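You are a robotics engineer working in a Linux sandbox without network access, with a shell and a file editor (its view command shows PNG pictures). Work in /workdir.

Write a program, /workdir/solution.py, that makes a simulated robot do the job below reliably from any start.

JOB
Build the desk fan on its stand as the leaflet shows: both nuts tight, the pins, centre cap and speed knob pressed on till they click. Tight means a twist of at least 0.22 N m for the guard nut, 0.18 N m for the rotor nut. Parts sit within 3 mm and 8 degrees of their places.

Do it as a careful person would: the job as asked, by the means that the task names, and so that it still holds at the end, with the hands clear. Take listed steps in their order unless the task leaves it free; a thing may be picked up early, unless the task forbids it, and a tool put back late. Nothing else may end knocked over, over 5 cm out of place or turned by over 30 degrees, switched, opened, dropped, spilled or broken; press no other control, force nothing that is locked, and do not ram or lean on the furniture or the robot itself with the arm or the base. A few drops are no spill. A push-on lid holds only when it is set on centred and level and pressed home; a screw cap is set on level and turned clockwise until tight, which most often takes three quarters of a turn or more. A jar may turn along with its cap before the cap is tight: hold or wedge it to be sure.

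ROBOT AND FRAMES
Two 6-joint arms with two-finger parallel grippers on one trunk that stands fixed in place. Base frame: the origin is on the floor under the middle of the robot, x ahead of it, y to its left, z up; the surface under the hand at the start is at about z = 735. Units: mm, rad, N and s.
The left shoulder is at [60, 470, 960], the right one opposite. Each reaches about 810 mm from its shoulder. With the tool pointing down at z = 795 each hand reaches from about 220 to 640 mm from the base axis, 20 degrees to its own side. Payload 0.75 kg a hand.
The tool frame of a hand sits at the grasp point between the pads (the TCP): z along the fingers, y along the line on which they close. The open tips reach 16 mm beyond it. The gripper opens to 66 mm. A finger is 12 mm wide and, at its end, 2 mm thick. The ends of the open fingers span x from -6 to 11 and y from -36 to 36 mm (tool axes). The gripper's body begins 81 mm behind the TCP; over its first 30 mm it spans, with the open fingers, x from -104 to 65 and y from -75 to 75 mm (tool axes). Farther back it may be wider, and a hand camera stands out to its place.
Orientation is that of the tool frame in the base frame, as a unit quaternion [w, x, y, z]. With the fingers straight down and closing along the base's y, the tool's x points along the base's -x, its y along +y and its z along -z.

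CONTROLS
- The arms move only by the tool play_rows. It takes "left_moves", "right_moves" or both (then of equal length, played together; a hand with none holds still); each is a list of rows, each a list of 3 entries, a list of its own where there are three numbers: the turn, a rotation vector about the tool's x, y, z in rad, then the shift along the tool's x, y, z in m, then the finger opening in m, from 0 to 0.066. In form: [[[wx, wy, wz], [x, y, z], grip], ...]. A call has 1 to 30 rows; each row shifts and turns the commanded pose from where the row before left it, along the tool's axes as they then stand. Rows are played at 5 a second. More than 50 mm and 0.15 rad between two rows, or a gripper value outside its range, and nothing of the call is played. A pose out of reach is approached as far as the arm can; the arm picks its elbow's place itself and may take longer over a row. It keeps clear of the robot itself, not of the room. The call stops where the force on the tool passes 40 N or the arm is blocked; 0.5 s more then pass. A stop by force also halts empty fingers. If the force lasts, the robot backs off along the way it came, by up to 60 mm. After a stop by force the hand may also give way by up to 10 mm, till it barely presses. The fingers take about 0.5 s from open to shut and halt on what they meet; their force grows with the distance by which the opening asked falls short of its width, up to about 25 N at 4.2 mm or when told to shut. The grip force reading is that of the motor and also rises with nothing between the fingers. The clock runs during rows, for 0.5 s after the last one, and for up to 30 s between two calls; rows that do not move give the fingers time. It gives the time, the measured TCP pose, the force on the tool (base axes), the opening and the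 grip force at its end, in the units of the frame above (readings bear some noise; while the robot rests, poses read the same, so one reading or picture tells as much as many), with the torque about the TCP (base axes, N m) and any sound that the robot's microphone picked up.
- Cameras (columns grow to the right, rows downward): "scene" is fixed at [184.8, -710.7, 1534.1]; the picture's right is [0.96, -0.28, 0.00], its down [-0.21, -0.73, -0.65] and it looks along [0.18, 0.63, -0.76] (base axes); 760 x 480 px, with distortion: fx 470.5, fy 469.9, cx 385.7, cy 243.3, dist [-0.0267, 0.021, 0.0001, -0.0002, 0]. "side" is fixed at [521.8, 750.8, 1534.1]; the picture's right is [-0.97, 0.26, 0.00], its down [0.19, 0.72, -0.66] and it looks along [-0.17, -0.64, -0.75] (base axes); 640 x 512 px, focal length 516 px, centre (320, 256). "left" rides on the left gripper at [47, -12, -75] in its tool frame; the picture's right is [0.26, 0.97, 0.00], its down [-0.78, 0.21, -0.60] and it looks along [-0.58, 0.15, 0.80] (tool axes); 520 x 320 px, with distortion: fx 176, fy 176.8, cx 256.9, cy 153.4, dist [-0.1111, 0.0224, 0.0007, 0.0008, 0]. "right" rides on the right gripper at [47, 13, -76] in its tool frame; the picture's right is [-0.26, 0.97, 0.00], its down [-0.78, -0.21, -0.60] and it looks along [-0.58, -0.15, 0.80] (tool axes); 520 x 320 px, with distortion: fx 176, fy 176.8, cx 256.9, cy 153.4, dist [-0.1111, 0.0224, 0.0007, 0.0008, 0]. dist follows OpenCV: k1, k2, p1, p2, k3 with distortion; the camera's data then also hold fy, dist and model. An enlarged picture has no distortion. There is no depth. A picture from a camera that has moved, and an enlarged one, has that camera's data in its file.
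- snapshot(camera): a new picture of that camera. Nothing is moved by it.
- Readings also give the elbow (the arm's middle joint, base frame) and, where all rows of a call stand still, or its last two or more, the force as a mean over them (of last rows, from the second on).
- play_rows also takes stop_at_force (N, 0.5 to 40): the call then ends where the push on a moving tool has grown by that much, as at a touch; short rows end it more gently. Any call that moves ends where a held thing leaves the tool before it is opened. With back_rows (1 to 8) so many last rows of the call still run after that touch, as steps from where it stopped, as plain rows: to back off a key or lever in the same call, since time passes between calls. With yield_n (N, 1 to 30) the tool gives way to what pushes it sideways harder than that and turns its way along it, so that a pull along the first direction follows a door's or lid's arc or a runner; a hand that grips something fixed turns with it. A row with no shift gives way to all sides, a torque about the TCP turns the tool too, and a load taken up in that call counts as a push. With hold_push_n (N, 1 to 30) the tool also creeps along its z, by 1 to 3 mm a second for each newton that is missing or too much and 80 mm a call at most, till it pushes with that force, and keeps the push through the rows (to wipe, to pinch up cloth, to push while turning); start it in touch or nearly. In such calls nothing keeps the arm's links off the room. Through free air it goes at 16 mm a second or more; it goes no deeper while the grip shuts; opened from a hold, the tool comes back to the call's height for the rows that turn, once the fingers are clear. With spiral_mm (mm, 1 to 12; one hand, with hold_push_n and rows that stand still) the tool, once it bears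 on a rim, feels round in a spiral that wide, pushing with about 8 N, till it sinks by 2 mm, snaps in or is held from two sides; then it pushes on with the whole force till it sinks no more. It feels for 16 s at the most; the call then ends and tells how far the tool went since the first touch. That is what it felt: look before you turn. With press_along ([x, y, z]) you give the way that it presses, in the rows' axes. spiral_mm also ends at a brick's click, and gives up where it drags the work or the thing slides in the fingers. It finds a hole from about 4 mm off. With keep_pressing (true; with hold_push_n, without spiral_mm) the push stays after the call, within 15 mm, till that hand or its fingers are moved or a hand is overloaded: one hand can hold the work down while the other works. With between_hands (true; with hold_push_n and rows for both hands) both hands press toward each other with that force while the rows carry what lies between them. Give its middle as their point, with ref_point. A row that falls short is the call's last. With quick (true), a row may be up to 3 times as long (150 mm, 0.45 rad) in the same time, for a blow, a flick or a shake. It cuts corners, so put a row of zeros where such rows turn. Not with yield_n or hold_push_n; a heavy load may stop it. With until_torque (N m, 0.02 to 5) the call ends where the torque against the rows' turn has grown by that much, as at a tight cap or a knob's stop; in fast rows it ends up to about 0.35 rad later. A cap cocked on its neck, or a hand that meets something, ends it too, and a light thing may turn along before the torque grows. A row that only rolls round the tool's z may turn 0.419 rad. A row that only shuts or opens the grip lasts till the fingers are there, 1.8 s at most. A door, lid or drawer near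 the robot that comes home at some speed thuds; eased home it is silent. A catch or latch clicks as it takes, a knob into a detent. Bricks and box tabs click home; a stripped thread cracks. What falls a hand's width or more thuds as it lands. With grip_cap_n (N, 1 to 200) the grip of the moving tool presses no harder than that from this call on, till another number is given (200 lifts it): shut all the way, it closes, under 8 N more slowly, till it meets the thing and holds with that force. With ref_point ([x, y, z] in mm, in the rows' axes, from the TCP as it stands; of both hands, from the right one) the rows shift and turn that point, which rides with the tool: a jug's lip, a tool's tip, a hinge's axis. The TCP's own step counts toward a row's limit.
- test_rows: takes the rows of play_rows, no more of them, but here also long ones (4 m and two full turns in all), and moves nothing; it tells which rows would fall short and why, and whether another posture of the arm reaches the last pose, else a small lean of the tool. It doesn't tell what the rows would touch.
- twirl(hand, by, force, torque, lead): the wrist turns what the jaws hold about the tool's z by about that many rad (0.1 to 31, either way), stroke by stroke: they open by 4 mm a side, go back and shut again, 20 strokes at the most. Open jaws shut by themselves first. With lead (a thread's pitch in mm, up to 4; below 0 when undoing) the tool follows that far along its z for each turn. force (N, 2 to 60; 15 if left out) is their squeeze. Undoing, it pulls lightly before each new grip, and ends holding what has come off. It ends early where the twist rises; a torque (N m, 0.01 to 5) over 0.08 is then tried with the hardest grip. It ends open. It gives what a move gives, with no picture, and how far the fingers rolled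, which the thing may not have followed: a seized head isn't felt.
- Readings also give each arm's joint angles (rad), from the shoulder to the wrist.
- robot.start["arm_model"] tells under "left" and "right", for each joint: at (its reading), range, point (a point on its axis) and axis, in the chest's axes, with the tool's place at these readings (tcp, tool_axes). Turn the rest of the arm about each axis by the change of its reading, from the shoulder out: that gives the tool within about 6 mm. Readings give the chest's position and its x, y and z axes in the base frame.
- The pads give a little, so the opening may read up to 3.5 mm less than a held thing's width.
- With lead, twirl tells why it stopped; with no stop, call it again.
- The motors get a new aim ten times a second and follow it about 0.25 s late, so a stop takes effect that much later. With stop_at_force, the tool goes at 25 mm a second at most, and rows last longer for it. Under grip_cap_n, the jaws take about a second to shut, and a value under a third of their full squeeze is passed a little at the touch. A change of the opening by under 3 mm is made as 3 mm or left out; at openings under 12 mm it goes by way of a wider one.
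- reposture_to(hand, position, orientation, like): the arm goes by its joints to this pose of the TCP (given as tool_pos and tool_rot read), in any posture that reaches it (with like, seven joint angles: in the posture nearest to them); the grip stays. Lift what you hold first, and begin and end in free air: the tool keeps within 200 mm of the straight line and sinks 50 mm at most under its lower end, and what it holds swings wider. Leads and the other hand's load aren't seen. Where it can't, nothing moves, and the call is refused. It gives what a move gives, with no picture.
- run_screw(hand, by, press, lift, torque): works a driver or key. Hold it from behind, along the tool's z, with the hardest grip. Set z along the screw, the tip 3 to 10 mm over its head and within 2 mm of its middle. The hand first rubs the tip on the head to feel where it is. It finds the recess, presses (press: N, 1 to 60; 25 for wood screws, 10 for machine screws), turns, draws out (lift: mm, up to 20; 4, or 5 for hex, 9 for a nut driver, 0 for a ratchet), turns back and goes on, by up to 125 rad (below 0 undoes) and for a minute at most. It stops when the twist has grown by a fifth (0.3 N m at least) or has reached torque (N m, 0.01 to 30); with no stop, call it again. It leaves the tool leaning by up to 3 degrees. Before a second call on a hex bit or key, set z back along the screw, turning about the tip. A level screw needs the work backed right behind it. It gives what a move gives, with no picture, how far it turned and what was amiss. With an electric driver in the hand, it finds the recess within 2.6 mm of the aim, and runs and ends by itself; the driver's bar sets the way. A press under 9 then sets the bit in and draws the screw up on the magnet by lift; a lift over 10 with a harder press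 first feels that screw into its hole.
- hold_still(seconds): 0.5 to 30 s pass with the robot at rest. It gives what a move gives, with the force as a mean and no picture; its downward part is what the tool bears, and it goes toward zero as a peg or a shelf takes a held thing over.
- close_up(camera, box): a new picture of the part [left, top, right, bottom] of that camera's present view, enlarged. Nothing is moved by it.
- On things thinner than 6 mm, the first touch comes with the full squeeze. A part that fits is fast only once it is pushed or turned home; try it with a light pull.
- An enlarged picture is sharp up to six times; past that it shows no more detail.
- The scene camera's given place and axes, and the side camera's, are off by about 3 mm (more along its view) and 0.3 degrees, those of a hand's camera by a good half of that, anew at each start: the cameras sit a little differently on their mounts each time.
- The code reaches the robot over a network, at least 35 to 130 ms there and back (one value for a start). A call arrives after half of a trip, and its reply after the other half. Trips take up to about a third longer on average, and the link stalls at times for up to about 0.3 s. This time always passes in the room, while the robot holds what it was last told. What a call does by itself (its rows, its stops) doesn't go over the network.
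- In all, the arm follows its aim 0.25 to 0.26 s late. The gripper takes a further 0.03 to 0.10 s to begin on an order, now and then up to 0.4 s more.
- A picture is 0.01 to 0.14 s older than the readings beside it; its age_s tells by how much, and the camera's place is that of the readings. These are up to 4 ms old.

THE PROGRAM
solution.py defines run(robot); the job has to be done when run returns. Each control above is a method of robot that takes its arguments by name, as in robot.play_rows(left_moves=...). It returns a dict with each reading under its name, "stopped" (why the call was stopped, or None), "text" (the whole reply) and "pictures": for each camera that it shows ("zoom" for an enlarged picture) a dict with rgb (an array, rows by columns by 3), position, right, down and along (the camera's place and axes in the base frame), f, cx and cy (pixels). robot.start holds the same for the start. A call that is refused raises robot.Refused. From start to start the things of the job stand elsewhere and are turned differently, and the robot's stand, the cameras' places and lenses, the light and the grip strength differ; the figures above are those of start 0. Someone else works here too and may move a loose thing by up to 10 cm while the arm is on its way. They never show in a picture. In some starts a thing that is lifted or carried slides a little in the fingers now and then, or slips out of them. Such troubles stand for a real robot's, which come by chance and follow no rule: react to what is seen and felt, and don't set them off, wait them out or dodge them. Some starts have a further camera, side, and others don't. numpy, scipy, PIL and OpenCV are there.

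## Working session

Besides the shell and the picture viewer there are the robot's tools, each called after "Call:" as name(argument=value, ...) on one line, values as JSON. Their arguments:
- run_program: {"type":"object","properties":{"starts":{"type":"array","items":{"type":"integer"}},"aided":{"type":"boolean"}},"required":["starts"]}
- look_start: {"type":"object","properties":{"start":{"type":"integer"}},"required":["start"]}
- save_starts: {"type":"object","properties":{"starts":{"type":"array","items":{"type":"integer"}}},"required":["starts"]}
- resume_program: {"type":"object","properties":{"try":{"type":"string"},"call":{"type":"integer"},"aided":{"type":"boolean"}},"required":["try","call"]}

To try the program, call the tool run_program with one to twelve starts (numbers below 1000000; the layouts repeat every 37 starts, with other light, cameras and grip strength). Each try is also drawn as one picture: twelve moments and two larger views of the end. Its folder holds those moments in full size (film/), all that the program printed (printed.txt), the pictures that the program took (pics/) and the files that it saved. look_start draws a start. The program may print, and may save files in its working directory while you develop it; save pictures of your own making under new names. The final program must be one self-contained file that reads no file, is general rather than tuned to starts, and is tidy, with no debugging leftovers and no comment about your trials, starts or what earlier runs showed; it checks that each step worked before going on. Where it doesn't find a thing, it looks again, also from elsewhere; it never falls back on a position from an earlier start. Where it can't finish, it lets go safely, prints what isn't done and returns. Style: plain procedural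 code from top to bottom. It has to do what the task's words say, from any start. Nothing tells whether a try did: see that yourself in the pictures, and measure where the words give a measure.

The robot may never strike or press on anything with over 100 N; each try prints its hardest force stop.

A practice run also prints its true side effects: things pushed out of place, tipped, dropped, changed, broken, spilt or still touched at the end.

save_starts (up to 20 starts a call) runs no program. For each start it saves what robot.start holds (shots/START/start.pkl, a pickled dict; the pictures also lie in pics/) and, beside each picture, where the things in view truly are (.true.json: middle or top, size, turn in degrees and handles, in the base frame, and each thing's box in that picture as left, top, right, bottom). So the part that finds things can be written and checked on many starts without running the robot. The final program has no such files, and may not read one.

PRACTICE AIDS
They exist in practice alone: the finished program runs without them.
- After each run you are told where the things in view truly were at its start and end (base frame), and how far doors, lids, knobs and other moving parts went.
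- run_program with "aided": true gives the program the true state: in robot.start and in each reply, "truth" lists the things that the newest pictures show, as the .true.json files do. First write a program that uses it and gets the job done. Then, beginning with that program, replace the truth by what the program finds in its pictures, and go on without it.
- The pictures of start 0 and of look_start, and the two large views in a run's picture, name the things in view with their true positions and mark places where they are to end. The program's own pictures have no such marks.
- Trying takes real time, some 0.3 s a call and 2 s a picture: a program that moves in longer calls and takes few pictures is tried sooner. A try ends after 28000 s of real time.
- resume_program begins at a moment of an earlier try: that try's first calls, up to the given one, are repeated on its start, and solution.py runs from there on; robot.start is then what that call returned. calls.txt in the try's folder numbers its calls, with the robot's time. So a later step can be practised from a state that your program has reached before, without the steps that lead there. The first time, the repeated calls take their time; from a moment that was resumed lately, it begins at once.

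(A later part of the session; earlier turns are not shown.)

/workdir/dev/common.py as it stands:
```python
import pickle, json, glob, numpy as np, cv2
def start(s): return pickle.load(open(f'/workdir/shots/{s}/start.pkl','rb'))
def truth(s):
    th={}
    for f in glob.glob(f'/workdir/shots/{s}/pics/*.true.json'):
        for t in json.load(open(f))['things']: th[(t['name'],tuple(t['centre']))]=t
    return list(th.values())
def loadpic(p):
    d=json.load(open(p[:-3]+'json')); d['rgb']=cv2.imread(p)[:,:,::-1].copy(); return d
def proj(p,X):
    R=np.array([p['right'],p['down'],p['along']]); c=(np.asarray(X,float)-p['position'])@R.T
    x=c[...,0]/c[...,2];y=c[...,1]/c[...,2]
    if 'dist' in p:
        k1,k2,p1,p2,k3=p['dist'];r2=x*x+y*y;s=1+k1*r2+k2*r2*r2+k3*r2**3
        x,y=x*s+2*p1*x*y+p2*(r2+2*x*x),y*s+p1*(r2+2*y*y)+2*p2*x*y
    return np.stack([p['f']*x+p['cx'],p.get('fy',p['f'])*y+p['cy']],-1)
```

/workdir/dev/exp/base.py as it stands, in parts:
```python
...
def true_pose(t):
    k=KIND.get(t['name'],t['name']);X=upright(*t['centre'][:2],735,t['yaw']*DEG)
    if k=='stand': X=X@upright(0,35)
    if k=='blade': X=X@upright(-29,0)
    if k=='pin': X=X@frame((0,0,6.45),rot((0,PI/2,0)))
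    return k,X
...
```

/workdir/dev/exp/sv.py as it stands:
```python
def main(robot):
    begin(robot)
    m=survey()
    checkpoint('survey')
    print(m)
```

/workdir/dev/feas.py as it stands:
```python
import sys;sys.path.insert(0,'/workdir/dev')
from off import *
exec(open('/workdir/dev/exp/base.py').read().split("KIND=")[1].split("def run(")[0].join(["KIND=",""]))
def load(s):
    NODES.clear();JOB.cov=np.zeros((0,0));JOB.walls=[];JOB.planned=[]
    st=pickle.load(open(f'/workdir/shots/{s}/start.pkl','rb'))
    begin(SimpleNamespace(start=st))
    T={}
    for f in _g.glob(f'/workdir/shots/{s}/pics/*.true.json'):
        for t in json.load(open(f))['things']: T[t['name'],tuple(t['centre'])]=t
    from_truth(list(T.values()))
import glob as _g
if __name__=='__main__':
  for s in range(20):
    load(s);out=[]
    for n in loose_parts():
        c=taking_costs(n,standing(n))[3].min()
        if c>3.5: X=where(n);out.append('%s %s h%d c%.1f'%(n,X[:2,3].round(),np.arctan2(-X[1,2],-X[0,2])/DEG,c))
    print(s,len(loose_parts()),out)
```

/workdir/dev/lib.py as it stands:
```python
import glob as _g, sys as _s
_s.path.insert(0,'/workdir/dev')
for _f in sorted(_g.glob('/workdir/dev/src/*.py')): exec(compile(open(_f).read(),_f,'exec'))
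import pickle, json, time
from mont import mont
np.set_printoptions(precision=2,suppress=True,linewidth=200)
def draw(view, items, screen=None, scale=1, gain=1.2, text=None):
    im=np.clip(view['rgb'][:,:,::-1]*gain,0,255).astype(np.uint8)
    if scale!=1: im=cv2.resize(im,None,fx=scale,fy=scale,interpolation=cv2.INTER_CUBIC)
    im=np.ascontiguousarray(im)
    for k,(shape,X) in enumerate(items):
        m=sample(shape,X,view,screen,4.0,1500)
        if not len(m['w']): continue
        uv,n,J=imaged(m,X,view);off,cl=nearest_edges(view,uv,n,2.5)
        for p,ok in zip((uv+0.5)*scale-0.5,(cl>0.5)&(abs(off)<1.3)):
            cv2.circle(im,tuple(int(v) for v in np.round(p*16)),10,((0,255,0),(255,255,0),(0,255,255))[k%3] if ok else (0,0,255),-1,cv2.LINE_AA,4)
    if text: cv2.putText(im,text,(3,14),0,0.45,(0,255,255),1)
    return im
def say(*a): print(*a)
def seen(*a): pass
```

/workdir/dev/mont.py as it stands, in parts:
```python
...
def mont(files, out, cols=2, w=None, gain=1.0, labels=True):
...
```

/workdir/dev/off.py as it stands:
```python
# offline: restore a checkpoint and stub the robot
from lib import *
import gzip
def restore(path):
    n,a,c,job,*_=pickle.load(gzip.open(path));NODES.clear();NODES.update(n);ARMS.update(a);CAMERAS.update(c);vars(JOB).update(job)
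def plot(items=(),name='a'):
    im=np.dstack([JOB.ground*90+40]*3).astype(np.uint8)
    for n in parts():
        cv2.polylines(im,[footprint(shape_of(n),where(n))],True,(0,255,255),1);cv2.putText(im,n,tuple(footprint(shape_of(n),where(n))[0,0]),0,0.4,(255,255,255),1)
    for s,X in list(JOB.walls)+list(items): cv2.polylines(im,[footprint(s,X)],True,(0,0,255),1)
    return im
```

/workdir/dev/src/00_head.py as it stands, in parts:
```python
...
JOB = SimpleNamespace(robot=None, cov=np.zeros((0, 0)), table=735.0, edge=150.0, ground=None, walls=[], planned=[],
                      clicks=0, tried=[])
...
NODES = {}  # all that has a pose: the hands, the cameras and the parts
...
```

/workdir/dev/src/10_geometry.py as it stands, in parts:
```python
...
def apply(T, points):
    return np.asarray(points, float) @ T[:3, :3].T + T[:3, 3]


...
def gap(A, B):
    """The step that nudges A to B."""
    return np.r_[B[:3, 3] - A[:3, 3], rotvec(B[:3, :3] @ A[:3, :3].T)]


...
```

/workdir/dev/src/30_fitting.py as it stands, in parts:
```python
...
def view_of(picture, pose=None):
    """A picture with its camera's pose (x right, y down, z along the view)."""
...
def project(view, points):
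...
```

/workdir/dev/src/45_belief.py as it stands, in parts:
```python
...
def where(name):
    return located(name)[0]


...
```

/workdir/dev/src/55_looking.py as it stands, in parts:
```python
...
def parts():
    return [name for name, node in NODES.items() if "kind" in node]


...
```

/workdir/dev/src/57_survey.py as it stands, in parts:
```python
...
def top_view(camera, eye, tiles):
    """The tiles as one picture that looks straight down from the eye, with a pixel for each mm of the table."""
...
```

Call:
run_program(starts=[0,7,8,9,10,11,12,13,14,15,16,17], aided=true)

```text
start 0: the program ran to its end; ended at 42 s after 66 calls; force stops 0; side effects: none; picture: runs/027_start0/film.png
truly, at the start (base frame, mm): fan stand middle [450.0, 25.0, 818.0], turned -94.0 degrees; rear guard middle [512.0, 266.0, 757.0], turned -5.0 degrees; brass spacer middle [333.0, 172.0, 740.0], turned -119.0 degrees; rotor hub middle [255.0, 195.0, 744.0], turned -121.0 degrees; fan blade middle [299.0, -197.0, 748.0], turned 170.0 degrees; fan blade middle [242.0, -32.0, 748.0], turned 174.0 degrees; fan blade middle [267.0, -298.0, 748.0], turned 94.0 degrees; fan blade middle [345.0, -300.0, 748.0], turned -135.0 degrees; hub cover middle [338.0, 239.0, 742.0], turned 80.0 degrees; front guard middle [502.0, -240.0, 768.0], turned 81.0 degrees; guard nut middle [270.0, 80.0, 741.0], turned -67.0 degrees; rotor nut middle [401.0, 478.0, 745.0], turned -86.0 degrees; guard pin middle [356.0, -120.0, 742.0], turned -12.0 degrees; guard pin middle [294.0, -439.0, 742.0], turned -80.0 degrees; guard pin middle [223.0, -367.0, 742.0], turned -114.0 degrees; guard pin middle [453.0, -434.0, 742.0], turned -142.0 degrees
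truly, at the end (base frame, mm): fan stand middle [450.0, 25.0, 818.0], turned -94.0 degrees; rear guard middle [512.0, 266.0, 757.0], turned -5.0 degrees; brass spacer middle [333.0, 172.0, 740.0], turned -119.0 degrees; rotor hub middle [255.0, 195.0, 744.0], turned -121.0 degrees; fan blade middle [299.0, -197.0, 748.0], turned 170.0 degrees; fan blade middle [242.0, -32.0, 748.0], turned 174.0 degrees; fan blade middle [267.0, -298.0, 748.0], turned 94.0 degrees; fan blade middle [345.0, -300.0, 748.0], turned -135.0 degrees; hub cover middle [338.0, 239.0, 742.0], turned 80.0 degrees; front guard middle [502.0, -240.0, 768.0], turned 81.0 degrees; guard nut middle [270.0, 80.0, 741.0], turned -67.0 degrees; rotor nut middle [401.0, 478.0, 745.0], turned -86.0 degrees; guard pin middle [356.0, -120.0, 742.0], turned -12.0 degrees; guard pin middle [294.0, -439.0, 742.0], turned -80.0 degrees; guard pin middle [223.0, -367.0, 742.0], turned -114.0 degrees; guard pin middle [453.0, -434.0, 742.0], turned -142.0 degrees
[]

start 7: the program ran to its end; ended at 47 s after 65 calls; force stops 0; side effects: none; picture: runs/027_start7/film.png
truly, at the start (base frame, mm): fan stand middle [574.0, -161.0, 818.0], turned -77.0 degrees; rear guard middle [656.0, 176.0, 757.0], turned 112.0 degrees; brass spacer middle [336.0, -68.0, 740.0], turned 141.0 degrees; rotor hub middle [625.0, -18.0, 744.0], turned 131.0 degrees; fan blade middle [383.0, -149.0, 748.0], turned 56.0 degrees; fan blade middle [456.0, -314.0, 748.0], turned -164.0 degrees; fan blade middle [300.0, -440.0, 748.0], turned 68.0 degrees; fan blade middle [430.0, -425.0, 748.0], turned -85.0 degrees; hub cover middle [342.0, 98.0, 742.0], turned -51.0 degrees; front guard middle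 [586.0, -459.0, 768.0], turned 2.0 degrees; guard nut middle [260.0, -6.0, 741.0], turned 62.0 degrees; rotor nut middle [516.0, 18.0, 745.0], turned -13.0 degrees; guard pin middle [355.0, -255.0, 742.0], turned -176.0 degrees; guard pin middle [452.0, -486.0, 742.0], turned 11.0 degrees; guard pin middle [374.0, -468.0, 742.0], turned 39.0 degrees; guard pin middle [348.0, -505.0, 742.0], turned 176.0 degrees
truly, at the end (base frame, mm): fan stand middle [574.0, -161.0, 818.0], turned -77.0 degrees; rear guard middle [656.0, 176.0, 757.0], turned 112.0 degrees; brass spacer middle [336.0, -68.0, 740.0], turned 141.0 degrees; rotor hub middle [625.0, -18.0, 744.0], turned 131.0 degrees; fan blade middle [383.0, -149.0, 748.0], turned 56.0 degrees; fan blade middle [456.0, -314.0, 748.0], turned -164.0 degrees; fan blade middle [300.0, -440.0, 748.0], turned 68.0 degrees; fan blade middle [430.0, -425.0, 748.0], turned -85.0 degrees; hub cover middle [342.0, 98.0, 742.0], turned -51.0 degrees; front guard middle [586.0, -459.0, 768.0], turned 2.0 degrees; guard nut middle [260.0, -6.0, 741.0], turned 62.0 degrees; rotor nut middle [516.0, 18.0, 745.0], turned -13.0 degrees; guard pin middle [355.0, -255.0, 742.0], turned -176.0 degrees; guard pin middle [452.0, -486.0, 742.0], turned 11.0 degrees; guard pin middle [374.0, -468.0, 742.0], turned 39.0 degrees; guard pin middle [348.0, -505.0, 742.0], turned 176.0 degrees
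[]

start 8: the program ran to its end; ended at 50 s after 65 calls; force stops 0; side effects: none; picture: runs/027_start8/film.png
truly, at the start (base frame, mm): fan stand middle [601.0, 117.0, 818.0], turned 82.0 degrees; rear guard middle [611.0, 362.0, 757.0], turned -179.0 degrees; brass spacer middle [491.0, 425.0, 740.0], turned -102.0 degrees; rotor hub middle [418.0, 283.0, 744.0], turned -119.0 degrees; fan blade middle [319.0, -33.0, 748.0], turned 82.0 degrees; fan blade middle [609.0, -68.0, 748.0], turned 32.0 degrees; fan blade middle [392.0, -243.0, 748.0], turned -126.0 degrees; fan blade middle [408.0, -90.0, 748.0], turned -160.0 degrees; hub cover middle [364.0, 469.0, 742.0], turned -10.0 degrees; front guard middle [631.0, -227.0, 768.0], turned -87.0 degrees; guard nut middle [434.0, 176.0, 741.0], turned -67.0 degrees; rotor nut middle [338.0, 148.0, 745.0], turned 122.0 degrees; guard pin middle [478.0, -443.0, 742.0], turned -161.0 degrees; guard pin middle [489.0, -246.0, 742.0], turned 147.0 degrees; guard pin middle [323.0, -112.0, 742.0], turned 91.0 degrees; guard pin middle [394.0, -330.0, 742.0], turned 59.0 degrees
truly, at the end (base frame, mm): fan stand middle [601.0, 117.0, 818.0], turned 82.0 degrees; rear guard middle [611.0, 362.0, 757.0], turned -179.0 degrees; brass spacer middle [491.0, 425.0, 740.0], turned -102.0 degrees; rotor hub middle [418.0, 283.0, 744.0], turned -119.0 degrees; fan blade middle [319.0, -33.0, 748.0], turned 82.0 degrees; fan blade middle [609.0, -68.0, 748.0], turned 32.0 degrees; fan blade middle [392.0, -243.0, 748.0], turned -126.0 degrees; fan blade middle [408.0, -90.0, 748.0], turned -160.0 degrees; hub cover middle [364.0, 469.0, 742.0], turned -10.0 degrees; front guard middle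 [631.0, -227.0, 768.0], turned -87.0 degrees; guard nut middle [434.0, 176.0, 741.0], turned -67.0 degrees; rotor nut middle [338.0, 148.0, 745.0], turned 122.0 degrees; guard pin middle [478.0, -443.0, 742.0], turned -161.0 degrees; guard pin middle [489.0, -246.0, 742.0], turned 147.0 degrees; guard pin middle [323.0, -112.0, 742.0], turned 91.0 degrees; guard pin middle [394.0, -330.0, 742.0], turned 59.0 degrees
[]

start 9: the program ran to its end; ended at 46 s after 65 calls; force stops 0; side effects: none; picture: runs/027_start9/film.png
truly, at the start (base frame, mm): fan stand middle [535.0, 23.0, 818.0], turned -13.0 degrees; rear guard middle [673.0, 284.0, 757.0], turned -176.0 degrees; brass spacer middle [409.0, -67.0, 740.0], turned -65.0 degrees; rotor hub middle [490.0, 313.0, 744.0], turned 31.0 degrees; fan blade middle [385.0, 1.0, 748.0], turned -19.0 degrees; fan blade middle [356.0, -301.0, 748.0], turned -21.0 degrees; fan blade middle [644.0, -409.0, 748.0], turned 1.0 degrees; fan blade middle [437.0, -217.0, 748.0], turned -114.0 degrees; hub cover middle [467.0, 218.0, 742.0], turned 153.0 degrees; front guard middle [599.0, -250.0, 768.0], turned -87.0 degrees; guard nut middle [401.0, 76.0, 741.0], turned 97.0 degrees; rotor nut middle [448.0, 410.0, 745.0], turned 32.0 degrees; guard pin middle [382.0, -121.0, 742.0], turned -51.0 degrees; guard pin middle [440.0, -277.0, 742.0], turned 2.0 degrees; guard pin middle [318.0, -380.0, 742.0], turned 106.0 degrees; guard pin middle [427.0, -332.0, 742.0], turned -113.0 degrees
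truly, at the end (base frame, mm): fan stand middle [535.0, 23.0, 818.0], turned -13.0 degrees; rear guard middle [673.0, 284.0, 757.0], turned -176.0 degrees; brass spacer middle [409.0, -67.0, 740.0], turned -65.0 degrees; rotor hub middle [490.0, 313.0, 744.0], turned 31.0 degrees; fan blade middle [385.0, 1.0, 748.0], turned -19.0 degrees; fan blade middle [356.0, -301.0, 748.0], turned -21.0 degrees; fan blade middle [644.0, -409.0, 748.0], turned 1.0 degrees; fan blade middle [437.0, -217.0, 748.0], turned -114.0 degrees; hub cover middle [467.0, 218.0, 742.0], turned 153.0 degrees; front guard middle [599.0, -250.0, 768.0], turned -87.0 degrees; guard nut middle [401.0, 76.0, 741.0], turned 97.0 degrees; rotor nut middle [448.0, 410.0, 745.0], turned 32.0 degrees; guard pin middle [382.0, -121.0, 742.0], turned -51.0 degrees; guard pin middle [440.0, -277.0, 742.0], turned 2.0 degrees; guard pin middle [318.0, -380.0, 742.0], turned 106.0 degrees; guard pin middle [427.0, -332.0, 742.0], turned -113.0 degrees
[]

start 10: the program ran to its end; ended at 49 s after 75 calls; force stops 0; side effects: none; picture: runs/027_start10/film.png
truly, at the start (base frame, mm): fan stand middle [495.0, -69.0, 818.0], turned 2.0 degrees; rear guard middle [541.0, 201.0, 757.0], turned -74.0 degrees; brass spacer middle [326.0, 283.0, 740.0], turned 39.0 degrees; rotor hub middle [345.0, -93.0, 744.0], turned -108.0 degrees; fan blade middle [325.0, -180.0, 748.0], turned -91.0 degrees; fan blade middle [383.0, -201.0, 748.0], turned -90.0 degrees; fan blade middle [288.0, -323.0, 748.0], turned -96.0 degrees; fan blade middle [396.0, -319.0, 748.0], turned -86.0 degrees; hub cover middle [318.0, 104.0, 742.0], turned -84.0 degrees; front guard middle [596.0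, -398.0, 768.0], turned 100.0 degrees; guard nut middle [327.0, 7.0, 741.0], turned -45.0 degrees; rotor nut middle [390.0, 200.0, 745.0], turned 72.0 degrees; guard pin middle [323.0, -381.0, 742.0], turned 0.0 degrees; guard pin middle [466.0, -314.0, 742.0], turned -78.0 degrees; guard pin middle [415.0, -386.0, 742.0], turned -109.0 degrees; guard pin middle [256.0, -150.0, 742.0], turned -161.0 degrees
truly, at the end (base frame, mm): fan stand middle [495.0, -69.0, 818.0], turned 2.0 degrees; rear guard middle [541.0, 201.0, 757.0], turned -74.0 degrees; brass spacer middle [326.0, 283.0, 740.0], turned 39.0 degrees; rotor hub middle [345.0, -93.0, 744.0], turned -108.0 degrees; fan blade middle [325.0, -180.0, 748.0], turned -91.0 degrees; fan blade middle [383.0, -201.0, 748.0], turned -90.0 degrees; fan blade middle [288.0, -323.0, 748.0], turned -96.0 degrees; fan blade middle [396.0, -319.0, 748.0], turned -86.0 degrees; hub cover middle [318.0, 104.0, 742.0], turned -84.0 degrees; front guard middle [596.0, -398.0, 768.0], turned 100.0 degrees; guard nut middle [327.0, 7.0, 741.0], turned -45.0 degrees; rotor nut middle [390.0, 200.0, 745.0], turned 72.0 degrees; guard pin middle [323.0, -381.0, 742.0], turned 0.0 degrees; guard pin middle [466.0, -314.0, 742.0], turned -78.0 degrees; guard pin middle [415.0, -386.0, 742.0], turned -109.0 degrees; guard pin middle [256.0, -150.0, 742.0], turned -161.0 degrees
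[]

start 11: the program ran to its end; ended at 45 s after 64 calls; force stops 0; side effects: none; picture: runs/027_start11/film.png
truly, at the start (base frame, mm): fan stand middle [493.0, 45.0, 818.0], turned -98.0 degrees; rear guard middle [481.0, 404.0, 757.0], turned 3.0 degrees; brass spacer middle [288.0, 260.0, 740.0], turned 60.0 degrees; rotor hub middle [398.0, 265.0, 744.0], turned -86.0 degrees; fan blade middle [299.0, 94.0, 748.0], turned 62.0 degrees; fan blade middle [291.0, 7.0, 748.0], turned -10.0 degrees; fan blade middle [260.0, -167.0, 748.0], turned -162.0 degrees; fan blade middle [349.0, -186.0, 748.0], turned -90.0 degrees; hub cover middle [335.0, 353.0, 742.0], turned 173.0 degrees; front guard middle [510.0, -182.0, 768.0], turned -161.0 degrees; guard nut middle [233.0, 197.0, 741.0], turned 167.0 degrees; rotor nut middle [240.0, 339.0, 745.0], turned 138.0 degrees; guard pin middle [494.0, -363.0, 742.0], turned 104.0 degrees; guard pin middle [329.0, -274.0, 742.0], turned 160.0 degrees; guard pin middle [434.0, -351.0, 742.0], turned -51.0 degrees; guard pin middle [220.0, 32.0, 742.0], turned 92.0 degrees
truly, at the end (base frame, mm): fan stand middle [493.0, 45.0, 818.0], turned -98.0 degrees; rear guard middle [481.0, 404.0, 757.0], turned 3.0 degrees; brass spacer middle [288.0, 260.0, 740.0], turned 60.0 degrees; rotor hub middle [398.0, 265.0, 744.0], turned -86.0 degrees; fan blade middle [299.0, 94.0, 748.0], turned 62.0 degrees; fan blade middle [291.0, 7.0, 748.0], turned -10.0 degrees; fan blade middle [260.0, -167.0, 748.0], turned -162.0 degrees; fan blade middle [349.0, -186.0, 748.0], turned -90.0 degrees; hub cover middle [335.0, 353.0, 742.0], turned 173.0 degrees; front guard middle [510.0, -182.0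, 768.0], turned -161.0 degrees; guard nut middle [233.0, 197.0, 741.0], turned 167.0 degrees; rotor nut middle [240.0, 339.0, 745.0], turned 138.0 degrees; guard pin middle [494.0, -363.0, 742.0], turned 104.0 degrees; guard pin middle [329.0, -274.0, 742.0], turned 160.0 degrees; guard pin middle [434.0, -351.0, 742.0], turned -51.0 degrees; guard pin middle [220.0, 32.0, 742.0], turned 92.0 degrees
[]

start 12: the program ran to its end; ended at 134 s after 174 calls; force stops 0; side effects: none; picture: runs/027_start12/film.png
truly, at the start (base frame, mm): fan stand middle [526.0, -4.0, 818.0], turned 73.0 degrees; rear guard middle [510.0, 221.0, 757.0], turned -80.0 degrees; brass spacer middle [336.0, 166.0, 740.0], turned -140.0 degrees; rotor hub middle [319.0, 459.0, 744.0], turned -73.0 degrees; fan blade middle [565.0, -391.0, 748.0], turned -7.0 degrees; fan blade middle [290.0, -304.0, 748.0], turned 7.0 degrees; fan blade middle [287.0, 6.0, 748.0], turned 154.0 degrees; fan blade middle [301.0, -77.0, 748.0], turned -166.0 degrees; hub cover middle [253.0, 317.0, 742.0], turned -73.0 degrees; front guard middle [523.0, -216.0, 768.0], turned -87.0 degrees; guard nut middle [327.0, 109.0, 741.0], turned -86.0 degrees; rotor nut middle [235.0, 136.0, 745.0], turned -85.0 degrees; guard pin middle [377.0, -297.0, 742.0], turned -139.0 degrees; guard pin middle [429.0, -414.0, 742.0], turned -45.0 degrees; guard pin middle [367.0, -133.0, 742.0], turned 153.0 degrees; guard pin middle [223.0, -370.0, 742.0], turned 37.0 degrees
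truly, at the end (base frame, mm): fan stand middle [526.0, -4.0, 818.0], turned 73.0 degrees; rear guard middle [510.0, 221.0, 757.0], turned -80.0 degrees; brass spacer middle [336.0, 166.0, 740.0], turned -140.0 degrees; rotor hub middle [319.0, 459.0, 744.0], turned -73.0 degrees; fan blade middle [565.0, -391.0, 748.0], turned -7.0 degrees; fan blade middle [290.0, -304.0, 748.0], turned 7.0 degrees; fan blade middle [287.0, 6.0, 748.0], turned 154.0 degrees; fan blade middle [301.0, -77.0, 748.0], turned -166.0 degrees; hub cover middle [253.0, 317.0, 742.0], turned -73.0 degrees; front guard middle [523.0, -216.0, 768.0], turned -87.0 degrees; guard nut middle [327.0, 109.0, 741.0], turned -86.0 degrees; rotor nut middle [235.0, 136.0, 745.0], turned -85.0 degrees; guard pin middle [377.0, -297.0, 742.0], turned -139.0 degrees; guard pin middle [429.0, -414.0, 742.0], turned -45.0 degrees; guard pin middle [367.0, -133.0, 742.0], turned 153.0 degrees; guard pin middle [223.0, -370.0, 742.0], turned 37.0 degrees
['spacer']

start 13: the program ran to its end; ended at 146 s after 174 calls; force stops 0; side effects: none; picture: runs/027_start13/film.png
truly, at the start (base frame, mm): fan stand middle [358.0, 96.0, 818.0], turned 87.0 degrees; rear guard middle [538.0, 321.0, 757.0], turned -102.0 degrees; brass spacer middle [498.0, -29.0, 740.0], turned -123.0 degrees; rotor hub middle [345.0, 282.0, 744.0], turned -91.0 degrees; fan blade middle [342.0, -193.0, 748.0], turned 2.0 degrees; fan blade middle [626.0, 114.0, 748.0], turned -40.0 degrees; fan blade middle [623.0, 26.0, 748.0], turned -11.0 degrees; fan blade middle [535.0, 103.0, 748.0], turned 125.0 degrees; hub cover middle [499.0, 492.0, 742.0], turned 29.0 degrees; front guard middle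 [528.0, -160.0, 768.0], turned -93.0 degrees; guard nut middle [362.0, 497.0, 741.0], turned -154.0 degrees; rotor nut middle [282.0, 585.0, 745.0], turned 39.0 degrees; guard pin middle [338.0, -75.0, 742.0], turned -160.0 degrees; guard pin middle [281.0, -96.0, 742.0], turned 105.0 degrees; guard pin middle [400.0, -19.0, 742.0], turned 93.0 degrees; guard pin middle [558.0, -335.0, 742.0], turned 126.0 degrees
truly, at the end (base frame, mm): fan stand middle [358.0, 96.0, 818.0], turned 87.0 degrees; rear guard middle [538.0, 321.0, 757.0], turned -102.0 degrees; brass spacer middle [498.0, -29.0, 740.0], turned -123.0 degrees; rotor hub middle [345.0, 282.0, 744.0], turned -91.0 degrees; fan blade middle [342.0, -193.0, 748.0], turned 2.0 degrees; fan blade middle [626.0, 114.0, 748.0], turned -40.0 degrees; fan blade middle [623.0, 26.0, 748.0], turned -11.0 degrees; fan blade middle [535.0, 103.0, 748.0], turned 125.0 degrees; hub cover middle [499.0, 492.0, 742.0], turned 29.0 degrees; front guard middle [528.0, -160.0, 768.0], turned -93.0 degrees; guard nut middle [362.0, 497.0, 741.0], turned -154.0 degrees; rotor nut middle [282.0, 585.0, 745.0], turned 39.0 degrees; guard pin middle [338.0, -75.0, 742.0], turned -160.0 degrees; guard pin middle [281.0, -96.0, 742.0], turned 105.0 degrees; guard pin middle [400.0, -19.0, 742.0], turned 93.0 degrees; guard pin middle [558.0, -335.0, 742.0], turned 126.0 degrees
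['spacer']

start 14: the program ran to its end; ended at 45 s after 66 calls; force stops 0; side effects: none; picture: runs/027_start14/film.png
truly, at the start (base frame, mm): fan stand middle [435.0, -72.0, 818.0], turned -169.0 degrees; rear guard middle [526.0, 201.0, 757.0], turned -90.0 degrees; brass spacer middle [346.0, 127.0, 740.0], turned -104.0 degrees; rotor hub middle [294.0, -119.0, 744.0], turned 173.0 degrees; fan blade middle [303.0, -264.0, 748.0], turned -90.0 degrees; fan blade middle [579.0, -115.0, 748.0], turned -3.0 degrees; fan blade middle [249.0, -371.0, 748.0], turned 118.0 degrees; fan blade middle [578.0, -432.0, 748.0], turned -33.0 degrees; hub cover middle [448.0, 376.0, 742.0], turned 18.0 degrees; front guard middle [485.0, -290.0, 768.0], turned -90.0 degrees; guard nut middle [297.0, 56.0, 741.0], turned -83.0 degrees; rotor nut middle [304.0, 116.0, 745.0], turned -3.0 degrees; guard pin middle [430.0, -465.0, 742.0], turned 138.0 degrees; guard pin middle [234.0, -230.0, 742.0], turned 158.0 degrees; guard pin middle [230.0, -143.0, 742.0], turned -105.0 degrees; guard pin middle [329.0, -380.0, 742.0], turned 49.0 degrees
truly, at the end (base frame, mm): fan stand middle [435.0, -72.0, 818.0], turned -169.0 degrees; rear guard middle [526.0, 201.0, 757.0], turned -90.0 degrees; brass spacer middle [346.0, 127.0, 740.0], turned -104.0 degrees; rotor hub middle [294.0, -119.0, 744.0], turned 173.0 degrees; fan blade middle [303.0, -264.0, 748.0], turned -90.0 degrees; fan blade middle [579.0, -115.0, 748.0], turned -3.0 degrees; fan blade middle [249.0, -371.0, 748.0], turned 118.0 degrees; fan blade middle [578.0, -432.0, 748.0], turned -33.0 degrees; hub cover middle [448.0, 376.0, 742.0], turned 18.0 degrees; front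 guard middle [485.0, -290.0, 768.0], turned -90.0 degrees; guard nut middle [297.0, 56.0, 741.0], turned -83.0 degrees; rotor nut middle [304.0, 116.0, 745.0], turned -3.0 degrees; guard pin middle [430.0, -465.0, 742.0], turned 138.0 degrees; guard pin middle [234.0, -230.0, 742.0], turned 158.0 degrees; guard pin middle [230.0, -143.0, 742.0], turned -105.0 degrees; guard pin middle [329.0, -380.0, 742.0], turned 49.0 degrees
[]

start 15: the program ran to its end; ended at 52 s after 66 calls; force stops 0; side effects: none; picture: runs/027_start15/film.png
truly, at the start (base frame, mm): fan stand middle [585.0, 85.0, 818.0], turned -89.0 degrees; rear guard middle [628.0, 308.0, 757.0], turned -171.0 degrees; brass spacer middle [461.0, 235.0, 740.0], turned -13.0 degrees; rotor hub middle [370.0, 303.0, 744.0], turned -51.0 degrees; fan blade middle [409.0, -54.0, 748.0], turned -43.0 degrees; fan blade middle [345.0, 94.0, 748.0], turned 76.0 degrees; fan blade middle [357.0, -213.0, 748.0], turned 39.0 degrees; fan blade middle [438.0, -190.0, 748.0], turned -93.0 degrees; hub cover middle [554.0, 541.0, 742.0], turned -166.0 degrees; front guard middle [587.0, -153.0, 768.0], turned -92.0 degrees; guard nut middle [360.0, 465.0, 741.0], turned -11.0 degrees; rotor nut middle [702.0, 451.0, 745.0], turned 61.0 degrees; guard pin middle [331.0, -339.0, 742.0], turned -95.0 degrees; guard pin middle [413.0, 50.0, 742.0], turned -179.0 degrees; guard pin middle [396.0, 14.0, 742.0], turned -88.0 degrees; guard pin middle [450.0, 16.0, 742.0], turned -166.0 degrees
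truly, at the end (base frame, mm): fan stand middle [585.0, 85.0, 818.0], turned -89.0 degrees; rear guard middle [628.0, 308.0, 757.0], turned -171.0 degrees; brass spacer middle [461.0, 235.0, 740.0], turned -13.0 degrees; rotor hub middle [370.0, 303.0, 744.0], turned -51.0 degrees; fan blade middle [409.0, -54.0, 748.0], turned -43.0 degrees; fan blade middle [345.0, 94.0, 748.0], turned 76.0 degrees; fan blade middle [357.0, -213.0, 748.0], turned 39.0 degrees; fan blade middle [438.0, -190.0, 748.0], turned -93.0 degrees; hub cover middle [554.0, 541.0, 742.0], turned -166.0 degrees; front guard middle [587.0, -153.0, 768.0], turned -92.0 degrees; guard nut middle [360.0, 465.0, 741.0], turned -11.0 degrees; rotor nut middle [702.0, 451.0, 745.0], turned 61.0 degrees; guard pin middle [331.0, -339.0, 742.0], turned -95.0 degrees; guard pin middle [413.0, 50.0, 742.0], turned -179.0 degrees; guard pin middle [396.0, 14.0, 742.0], turned -88.0 degrees; guard pin middle [450.0, 16.0, 742.0], turned -166.0 degrees
[]

start 16: the program ran to its end; ended at 48 s after 66 calls; force stops 0; side effects: none; picture: runs/027_start16/film.png
truly, at the start (base frame, mm): fan stand middle [445.0, 36.0, 818.0], turned -92.0 degrees; rear guard middle [480.0, 280.0, 757.0], turned -90.0 degrees; brass spacer middle [315.0, 165.0, 740.0], turned 81.0 degrees; rotor hub middle [308.0, 248.0, 744.0], turned 84.0 degrees; fan blade middle [276.0, -83.0, 748.0], turned -122.0 degrees; fan blade middle [279.0, 9.0, 748.0], turned 70.0 degrees; fan blade middle [278.0, -226.0, 748.0], turned -78.0 degrees; fan blade middle [347.0, -224.0, 748.0], turned -95.0 degrees; hub cover middle [296.0, 342.0, 742.0], turned 40.0 degrees; front guard middle [531.0, -164.0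, 768.0], turned -4.0 degrees; guard nut middle [308.0, 516.0, 741.0], turned 28.0 degrees; rotor nut middle [233.0, 169.0, 745.0], turned -76.0 degrees; guard pin middle [432.0, -293.0, 742.0], turned -134.0 degrees; guard pin middle [372.0, -111.0, 742.0], turned -18.0 degrees; guard pin middle [479.0, -350.0, 742.0], turned -17.0 degrees; guard pin middle [379.0, -68.0, 742.0], turned 161.0 degrees
truly, at the end (base frame, mm): fan stand middle [445.0, 36.0, 818.0], turned -92.0 degrees; rear guard middle [480.0, 280.0, 757.0], turned -90.0 degrees; brass spacer middle [315.0, 165.0, 740.0], turned 81.0 degrees; rotor hub middle [308.0, 248.0, 744.0], turned 84.0 degrees; fan blade middle [276.0, -83.0, 748.0], turned -122.0 degrees; fan blade middle [279.0, 9.0, 748.0], turned 70.0 degrees; fan blade middle [278.0, -226.0, 748.0], turned -78.0 degrees; fan blade middle [347.0, -224.0, 748.0], turned -95.0 degrees; hub cover middle [296.0, 342.0, 742.0], turned 40.0 degrees; front guard middle [531.0, -164.0, 768.0], turned -4.0 degrees; guard nut middle [308.0, 516.0, 741.0], turned 28.0 degrees; rotor nut middle [233.0, 169.0, 745.0], turned -76.0 degrees; guard pin middle [432.0, -293.0, 742.0], turned -134.0 degrees; guard pin middle [372.0, -111.0, 742.0], turned -18.0 degrees; guard pin middle [479.0, -350.0, 742.0], turned -17.0 degrees; guard pin middle [379.0, -68.0, 742.0], turned 161.0 degrees
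[]

start 17: the program ran to its end; ended at 45 s after 76 calls; force stops 0; side effects: none; picture: runs/027_start17/film.png
truly, at the start (base frame, mm): fan stand middle [443.0, 54.0, 818.0], turned 12.0 degrees; rear guard middle [550.0, 307.0, 757.0], turned -160.0 degrees; brass spacer middle [578.0, 1.0, 740.0], turned -30.0 degrees; rotor hub middle [290.0, 406.0, 744.0], turned -130.0 degrees; fan blade middle [299.0, 125.0, 748.0], turned 15.0 degrees; fan blade middle [271.0, -80.0, 748.0], turned 171.0 degrees; fan blade middle [280.0, 12.0, 748.0], turned 154.0 degrees; fan blade middle [278.0, -256.0, 748.0], turned 142.0 degrees; hub cover middle [384.0, 364.0, 742.0], turned -76.0 degrees; front guard middle [529.0, -203.0, 768.0], turned -149.0 degrees; guard nut middle [381.0, 230.0, 741.0], turned -102.0 degrees; rotor nut middle [432.0, 545.0, 745.0], turned 143.0 degrees; guard pin middle [532.0, -358.0, 742.0], turned -42.0 degrees; guard pin middle [293.0, -169.0, 742.0], turned -131.0 degrees; guard pin middle [226.0, -331.0, 742.0], turned 124.0 degrees; guard pin middle [230.0, -393.0, 742.0], turned 116.0 degrees
truly, at the end (base frame, mm): fan stand middle [443.0, 54.0, 818.0], turned 12.0 degrees; rear guard middle [550.0, 307.0, 757.0], turned -160.0 degrees; brass spacer middle [578.0, 1.0, 740.0], turned -30.0 degrees; rotor hub middle [290.0, 406.0, 744.0], turned -130.0 degrees; fan blade middle [299.0, 125.0, 748.0], turned 15.0 degrees; fan blade middle [271.0, -80.0, 748.0], turned 171.0 degrees; fan blade middle [280.0, 12.0, 748.0], turned 154.0 degrees; fan blade middle [278.0, -256.0, 748.0], turned 142.0 degrees; hub cover middle [384.0, 364.0, 742.0], turned -76.0 degrees; front guard middle [529.0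, -203.0, 768.0], turned -149.0 degrees; guard nut middle [381.0, 230.0, 741.0], turned -102.0 degrees; rotor nut middle [432.0, 545.0, 745.0], turned 143.0 degrees; guard pin middle [532.0, -358.0, 742.0], turned -42.0 degrees; guard pin middle [293.0, -169.0, 742.0], turned -131.0 degrees; guard pin middle [226.0, -331.0, 742.0], turned 124.0 degrees; guard pin middle [230.0, -393.0, 742.0], turned 116.0 degrees
[]
```

```bash
cd /workdir; for s in 12 13; do grep -e "seed spacer" runs/027_start$s/log.txt | head -20; tail -1 runs/027_start$s/log.txt; ls runs/027_start$s/pics | wc -l; done; ls runs/027_start12/pics | head -30; cat dev/sv.py | head -40; cat dev/mont.py
```

```text
  36.8 c56   seed spacer [361. 644. 742.] 0.24 34
  36.8 c56   seed spacer [360. 684. 742.] 0.25 34
  56.5 c87   seed spacer [376. 646. 742.] 0.34 33
  69.6 c101   seed spacer [362. 686. 742.] 0.23 34
  69.6 c101   seed spacer [362. 646. 742.] 0.41 34
 114.1 c147   seed spacer [362. 688. 742.] 0.36 32
 114.1 c147   seed spacer [363. 647. 742.] 0.28 33
 133.2 c174 end; real 189
280
 144.6 c174 end; real 192
280
000_left.json
000_left.png
000_right.json
000_right.png
000_scene.json
000_scene.png
000_side.json
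000_side.png
001_zoom.json
001_zoom.png
002_zoom.json
002_zoom.png
006_zoom.json
006_zoom.png
007_zoom.json
007_zoom.png
008_zoom.json
008_zoom.png
009_zoom.json
009_zoom.png
010_zoom.json
010_zoom.png
011_zoom.json
011_zoom.png
012_zoom.json
012_zoom.png
013_zoom.json
013_zoom.png
014_zoom.json
014_zoom.png
from lib import *
from common import start, truth
def load(s,run='016'):
    D=pickle.load(open(f'/workdir/runs/{run}_start{s}/survey.pkl','rb'))
    def un(v): v['rgb']=cv2.imdecode(v['rgb'],1);return v
    for k in D:
        if isinstance(D[k],list): D[k]=[un(v) for v in D[k]]
        elif isinstance(D[k],dict): un(D[k])
    return D
GX,GY=np.arange(150,830,1.0),np.arange(-600,720,1.0)
GRID=np.stack([*np.meshgrid(GX,GY,indexing='ij'),np.full((len(GX),len(GY)),740.)],-1)
def top(views):
    im=np.zeros(GRID.shape,np.uint8);best=np.zeros(GRID.shape[:2])
    for v in views:
        uv=project(v,GRID).astype(np.float32);m=np.minimum(uv,v['size']-1-uv).min(-1)
        t=cv2.remap(v['rgb'],uv,None,cv2.INTER_LINEAR);k=m>best;im[k]=t[k];best[k]=m[k]
    return im
if __name__=='__main__':
    ims=[]
    for s in (0,2,4,7,8,9):
        D=load(s);print(s,{k:len(v) for k,v in D.items() if isinstance(v,list)})
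        ims.append(top(D['scene'])[::-1,::-1,::-1])
    mont(ims,'/workdir/view/a.png',2,960,1.2)
import cv2, sys, numpy as np
def mont(files, out, cols=2, w=None, gain=1.0, labels=True):
    ims=[cv2.imread(f) if isinstance(f,str) else f for f in files]
    if w: ims=[cv2.resize(i,(w,int(i.shape[0]*w/i.shape[1])),interpolation=cv2.INTER_AREA if w<i.shape[1] else cv2.INTER_CUBIC) for i in ims]
    H=max(i.shape[0] for i in ims);W=max(i.shape[1] for i in ims)
    rows=(len(ims)+cols-1)//cols
    o=np.zeros((rows*H,cols*W,3),np.uint8)
    for k,i in enumerate(ims):
        i=np.clip(i*gain,0,255).astype(np.uint8)
        if labels and isinstance(files[k],str) and files[k][-3:]!='jpg':
            cv2.putText(i,'/'.join(files[k].split('/')[-3::2])[:-4],(3,12),0,0.42,(0,255,255),1)
        o[k//cols*H:k//cols*H+i.shape[0],k%cols*W:k%cols*W+i.shape[1]]=i
    cv2.imwrite(out,o)
if __name__=='__main__':
    mont(sys.argv[5:],sys.argv[1],int(sys.argv[2]),int(sys.argv[3]) or None,float(sys.argv[4]))
```

```bash
cd /workdir/dev; export OMP_NUM_THREADS=1; cat /workdir/runs/027_start12/pics/006_zoom.json | head -c 600; echo; cat >> off.py <<'E'
def pic(path):
    j=json.load(open(path[:-3]+'json'));j['rgb']=cv2.imread(path)[:,:,::-1].copy();return j
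def last_scan(run,cam='scene'):
    fs=sorted(_g.glob(run+'/pics/*_zoom.png'));X=where(cam+' camera');t=[]
    for f in fs[::-1]:
        j=json.load(open(f[:-3]+'json'))
        if norm(np.array(j['position'])-X[:3,3])<20: t.append(view_of(pic(f),X))
        elif t: break
    return top_view(cam,X[:3,3],t[:10])
import glob as _g
E
cat > /tmp/p2.py <<'E'
import sys;sys.path.insert(0,'/workdir/dev')
from off import *
ims=[]
for s,p in ((12,(336,166)),(13,(498,-29)),(11,(288,260)),(14,(346,127))):
    run=f'/workdir/runs/027_start{s}';restore(run+'/ck_survey.pkl.gz')
    v=last_scan(run);u,w=np.int32(project(v,np.array([*p,742.])))
    c=np.s_[w-25:w+25,u-25:u+25]
    r,g,b=np.moveaxis(np.log(cv2.blur(np.float32(v['rgb']),(3,3))+6),-1,0)
    warm=(r-g>0.06)&(b-g<-0.15)&(g>3.7)
    red,blue,light=(x-np.median(x[warm]) for x in (r-g,b-g,g))
    print(s,np.median((r-g)[warm]),np.median((b-g)[warm]),np.exp(np.median(g[warm])))
    print(np.c_[red[w,u-14:u+15:2],blue[w,u-14:u+15:2],light[w,u-14:u+15:2]].T)
    ims+=[v['rgb'][c][:,:,::-1],np.dstack([v['brass'][c]*255]*3).astype(np.uint8),np.dstack([v['wood'][c]*255]*3).astype(np.uint8)]
mont(ims,'/workdir/view/a.png',6,200)
E
python /tmp/p2.py
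```

```text
{"position": [-134.6, -697.4, 1955.5], "right": [0.8222, -0.5692, 0.0], "down": [-0.4639, -0.67, -0.5796], "along": [0.3299, 0.4765, -0.8149], "f": 1971.8, "cx": -50.2, "cy": -269.3, "age_s": 0.104}
12 0.25267696 -0.31415606 115.88887
[[ 0.07  0.27  0.25  0.26  0.15  0.02 -0.    0.01  0.04  0.22  0.26  0.15  0.03  0.02 -0.01]
 [-0.11 -1.   -1.27 -1.37 -0.91 -0.54 -0.32 -0.06 -0.04 -0.71 -0.93 -0.68 -0.52 -0.32 -0.03]
 [-0.51 -0.87 -0.71 -0.65 -0.39 -0.13 -0.24 -0.52 -0.67 -1.04 -1.03 -0.66 -0.16 -0.05  0.1 ]]
13 0.23230267 -0.40904284 133.33334
[[ 0.05  0.17  0.43  0.4   0.27  0.14  0.08  0.14  0.22  0.27  0.28  0.27  0.27  0.27  0.25]
 [-0.49 -0.5  -0.63 -0.82 -0.92 -0.64 -0.6  -0.87 -1.08 -1.35 -1.43 -1.38 -1.39 -1.46 -1.  ]
 [-0.69 -1.16 -1.73 -1.68 -1.43 -1.08 -0.77 -0.67 -0.58 -0.57 -0.59 -0.62 -0.69 -0.82 -0.89]]
11 0.21085453 -0.35244036 117.55556
[[-0.   -0.    0.01  0.09  0.25  0.27  0.27  0.11  0.   -0.    0.1   0.29  0.29  0.29  0.22]
 [-0.05 -0.35 -0.51 -0.7  -1.2  -1.17 -1.26 -0.6  -0.41 -0.46 -0.7  -1.49 -1.37 -1.36 -0.66]
 [ 0.12  0.23  0.24 -0.24 -0.82 -0.94 -1.05 -0.56  0.17  0.33 -0.12 -0.67 -0.72 -0.83 -0.81]]
14 0.22084236 -0.3257537 109.66665
[[ 0.24  0.25  0.25  0.17  0.04  0.03  0.19  0.31  0.27  0.29  0.32  0.1   0.03 -0.   -0.01]
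 [-1.37 -1.43 -1.46 -1.05 -0.58 -0.4  -0.5  -1.05 -1.22 -1.25 -1.21 -0.65 -0.55 -0.13  0.  ]
 [-0.68 -0.59 -0.57 -0.45 -0.27 -0.46 -1.13 -1.25 -1.1  -1.04 -1.05 -0.55 -0.32 -0.    0.14]]
```

View /workdir/view/a.png

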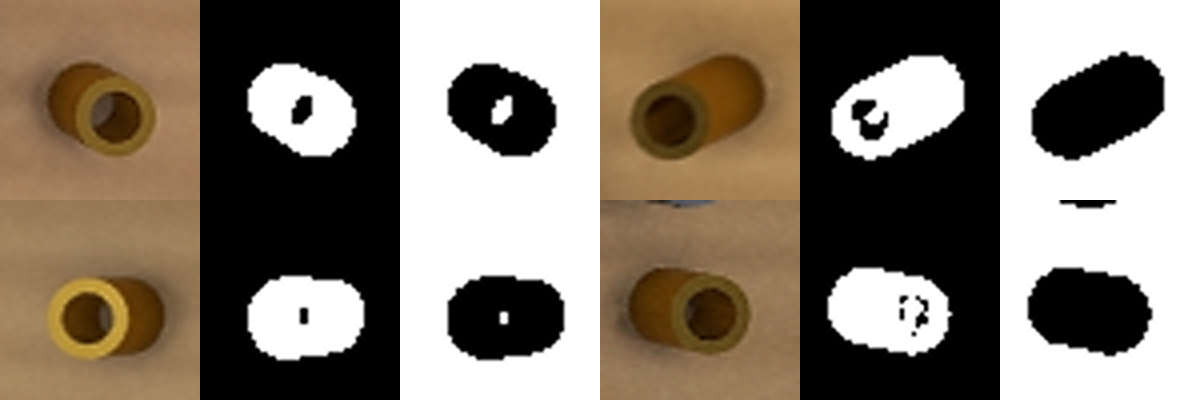

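```bash
cd /workdir/dev; export OMP_NUM_THREADS=1; cat > chk.py <<'E'
from off import *
exec("KIND="+open('/workdir/dev/exp/base.py').read().split("KIND=")[1].split("def from_truth")[0])
def truth(s):
    T={}
    for f in _g.glob(f'/workdir/shots/{s}/pics/*.true.json'):
        for t in json.load(open(f))['things']: T[t['name'],tuple(t['centre'])]=t
    return [true_pose(t) for t in T.values()]
def ck(s): return sorted(_g.glob(f'/workdir/runs/*_start{s}/ck_survey.pkl.gz'))[-1]
if __name__=='__main__':
  for s in range(18):
    restore(ck(s));T=truth(s);out=[]
    for n in parts():
        k=NODES[n]['kind'];d=[norm(gap(where(n),X)[:2]) for kk,X in T if kk==k]
        if d and min(d)>8: out.append((n,where(n)[:2,3].round(),round(min(d))))
    print(s,len(parts()),len(T),JOB.edge,out)
E
python chk.py; grep "seed pin" ../runs/027_start12/log.txt ../runs/027_start13/log.txt | cut -d/ -f3- | head -20
```

```text
027_start12/log.txt:  36.8 c56   seed pin [ 365. -130.  741.] 0.73 20
027_start12/log.txt:  36.8 c56   seed pin [ 436. -417.  741.] 0.84 19
027_start12/log.txt:  36.8 c56   seed pin [ 375. -299.  741.] 1.0 21
027_start12/log.txt:  36.8 c56   seed pin [333. 158. 741.] 0.55 21
027_start13/log.txt:  39.8 c56   seed pin [280. -87. 741.] 0.79 24
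027_start13/log.txt:  39.8 c56   seed pin [ 553. -329.  741.] 0.83 24
027_start13/log.txt:  39.8 c56   seed pin [495. -23. 741.] 0.58 23
027_start13/log.txt:  39.8 c56   seed pin [334. -79. 741.] 0.92 27Traceback (most recent call last):
  File "/workdir/dev/chk.py", line 11, in <module>
    restore(ck(s));T=truth(s);out=[]
            ~~^^^
  File "/workdir/dev/chk.py", line 8, in ck
    def ck(s): return sorted(_g.glob(f'/workdir/runs/*_start{s}/ck_survey.pkl.gz'))[-1]
                             ^^
NameError: name '_g' is not defined
```

```bash
cd /workdir/dev; export OMP_NUM_THREADS=1; sed -i 's/^import glob as _g$/import glob/; s/_g\.glob/glob.glob/g' off.py chk.py feas.py; python chk.py; cat > /tmp/p2.py <<'E'
import sys;sys.path.insert(0,'/workdir/dev')
from chk import *
for s in [0]+list(range(7,18)):
    run=f'/workdir/runs/027_start{s}';restore(run+'/ck_survey.pkl.gz')
    v=last_scan(run)
    r,g,b=np.moveaxis(np.log(cv2.blur(np.float32(v['rgb']),(3,3))+6),-1,0)
    warm=(r-g>0.06)&(b-g<-0.15)&(g>3.7)
    red,blue,light=(x-np.median(x[warm]) for x in (r-g,b-g,g))
    o=[]
    for k,X in truth(s):
        if k in('pin','spacer'):
            u,w=np.int32(project(v,apply(X,(0,0,6))));c=np.s_[w-8:w+9,u-8:u+9]
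            m=(~v['wood'][c])&(red[c]>0.1)
            o.append('%s %s %s'%(k[0],np.percentile(np.r_[red[c][m],0],[25,50,90]).round(2),np.median(np.r_[blue[c][m],0]).round(2)))
    print(s,' | '.join(o))
E
python /tmp/p2.py
```

```text
0 19 16 196 []
1 19 16 253 [('blade 1', array([395., -12.]), 8), ('blade 3', array([ 321., -111.]), 8)]
2 19 16 336 [('blade 2', array([ 413., -176.]), 11)]
3 19 16 243 []
4 19 16 245 []
5 19 16 250 []
6 19 16 247 []
7 19 16 246 [('blade 1', array([ 489., -312.]), 8), ('blade 2', array([ 436., -397.]), 8)]
8 19 16 296 [('blade 4', array([305., -61.]), 10)]
9 19 16 293 []
10 19 16 245 [('blade 1', array([ 334., -153.]), 9), ('blade 2', array([ 403., -292.]), 9), ('blade 3', array([ 392., -174.]), 9), ('blade 4', array([ 299., -297.]), 9), ('pin 4', array([ 415., -400.]), 14)]
11 19 16 170 [('blade 1', array([ 357., -161.]), 8), ('blade 2', array([ 291., -166.]), 9)]
12 18 16 222 [('pin 4', array([331., 163.]), 298)]
13 18 16 243 [('pin 4', array([498., -36.]), 99)]
14 19 16 195 []
15 19 16 291 []
16 19 16 195 []
17 19 16 218 []
0 s [0.19 0.25 0.28] -1.21 | p [0.25 0.31 0.42] -0.28 | p [0.27 0.33 0.4 ] -0.36 | p [0.27 0.34 0.41] -0.42 | p [0.3  0.35 0.4 ] -0.41
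7 s [0.13 0.17 0.24] -0.78 | p [0.26 0.32 0.41] -0.39 | p [0.28 0.36 0.42] -0.44 | p [0.26 0.33 0.44] -0.38 | p [0.27 0.34 0.43] -0.41
8 s [0.19 0.24 0.29] -1.14 | p [0.26 0.34 0.44] -0.34 | p [0.3  0.37 0.5 ] -0.49 | p [0.32 0.37 0.47] -0.5 | p [0.28 0.34 0.45] -0.38
9 s [0.2  0.27 0.29] -1.19 | p [0.3  0.38 0.45] -0.54 | p [0.3  0.36 0.45] -0.47 | p [0.31 0.37 0.48] -0.52 | p [0.32 0.37 0.44] -0.51
10 s [0.16 0.2  0.25] -0.94 | p [0.29 0.38 0.44] -0.48 | p [0.39 0.44 0.51] -0.8 | p [0.38 0.43 0.52] -0.8 | p [0.33 0.38 0.44] -0.6
11 s [0.19 0.27 0.28] -1.23 | p [0.4  0.46 0.47] -0.71 | p [0.35 0.41 0.47] -0.58 | p [0.39 0.46 0.54] -0.77 | p [0.36 0.41 0.49] -0.77
12 s [0.18 0.24 0.27] -1.01 | p [0.31 0.35 0.45] -0.47 | p [0.29 0.34 0.4 ] -0.34 | p [0.25 0.32 0.42] -0.34 | p [0. 0. 0.] 0.0
13 s [0.21 0.27 0.29] -1.14 | p [0.27 0.35 0.47] -0.28 | p [0.33 0.4  0.47] -0.66 | p [0. 0. 0.] 0.0 | p [0.36 0.42 0.45] -0.59
14 s [0.18 0.25 0.3 ] -1.02 | p [0.28 0.34 0.43] -0.39 | p [0.29 0.35 0.45] -0.45 | p [0.33 0.38 0.49] -0.62 | p [0.33 0.38 0.5 ] -0.54
15 s [0.16 0.23 0.28] -1.08 | p [0.36 0.43 0.5 ] -0.71 | p [0.25 0.32 0.43] -0.36 | p [0.34 0.39 0.51] -0.7 | p [0.23 0.33 0.43] -0.33
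16 s [0.18 0.25 0.3 ] -1.11 | p [0.36 0.42 0.48] -0.71 | p [0.37 0.41 0.48] -0.63 | p [0.4  0.43 0.49] -0.72 | p [0.33 0.38 0.43] -0.51
17 s [0.17 0.22 0.25] -1.02 | p [0.29 0.35 0.42] -0.41 | p [0. 0. 0.] 0.0 | p [0.24 0.31 0.41] -0.29 | p [0.25 0.31 0.41] -0.32
```

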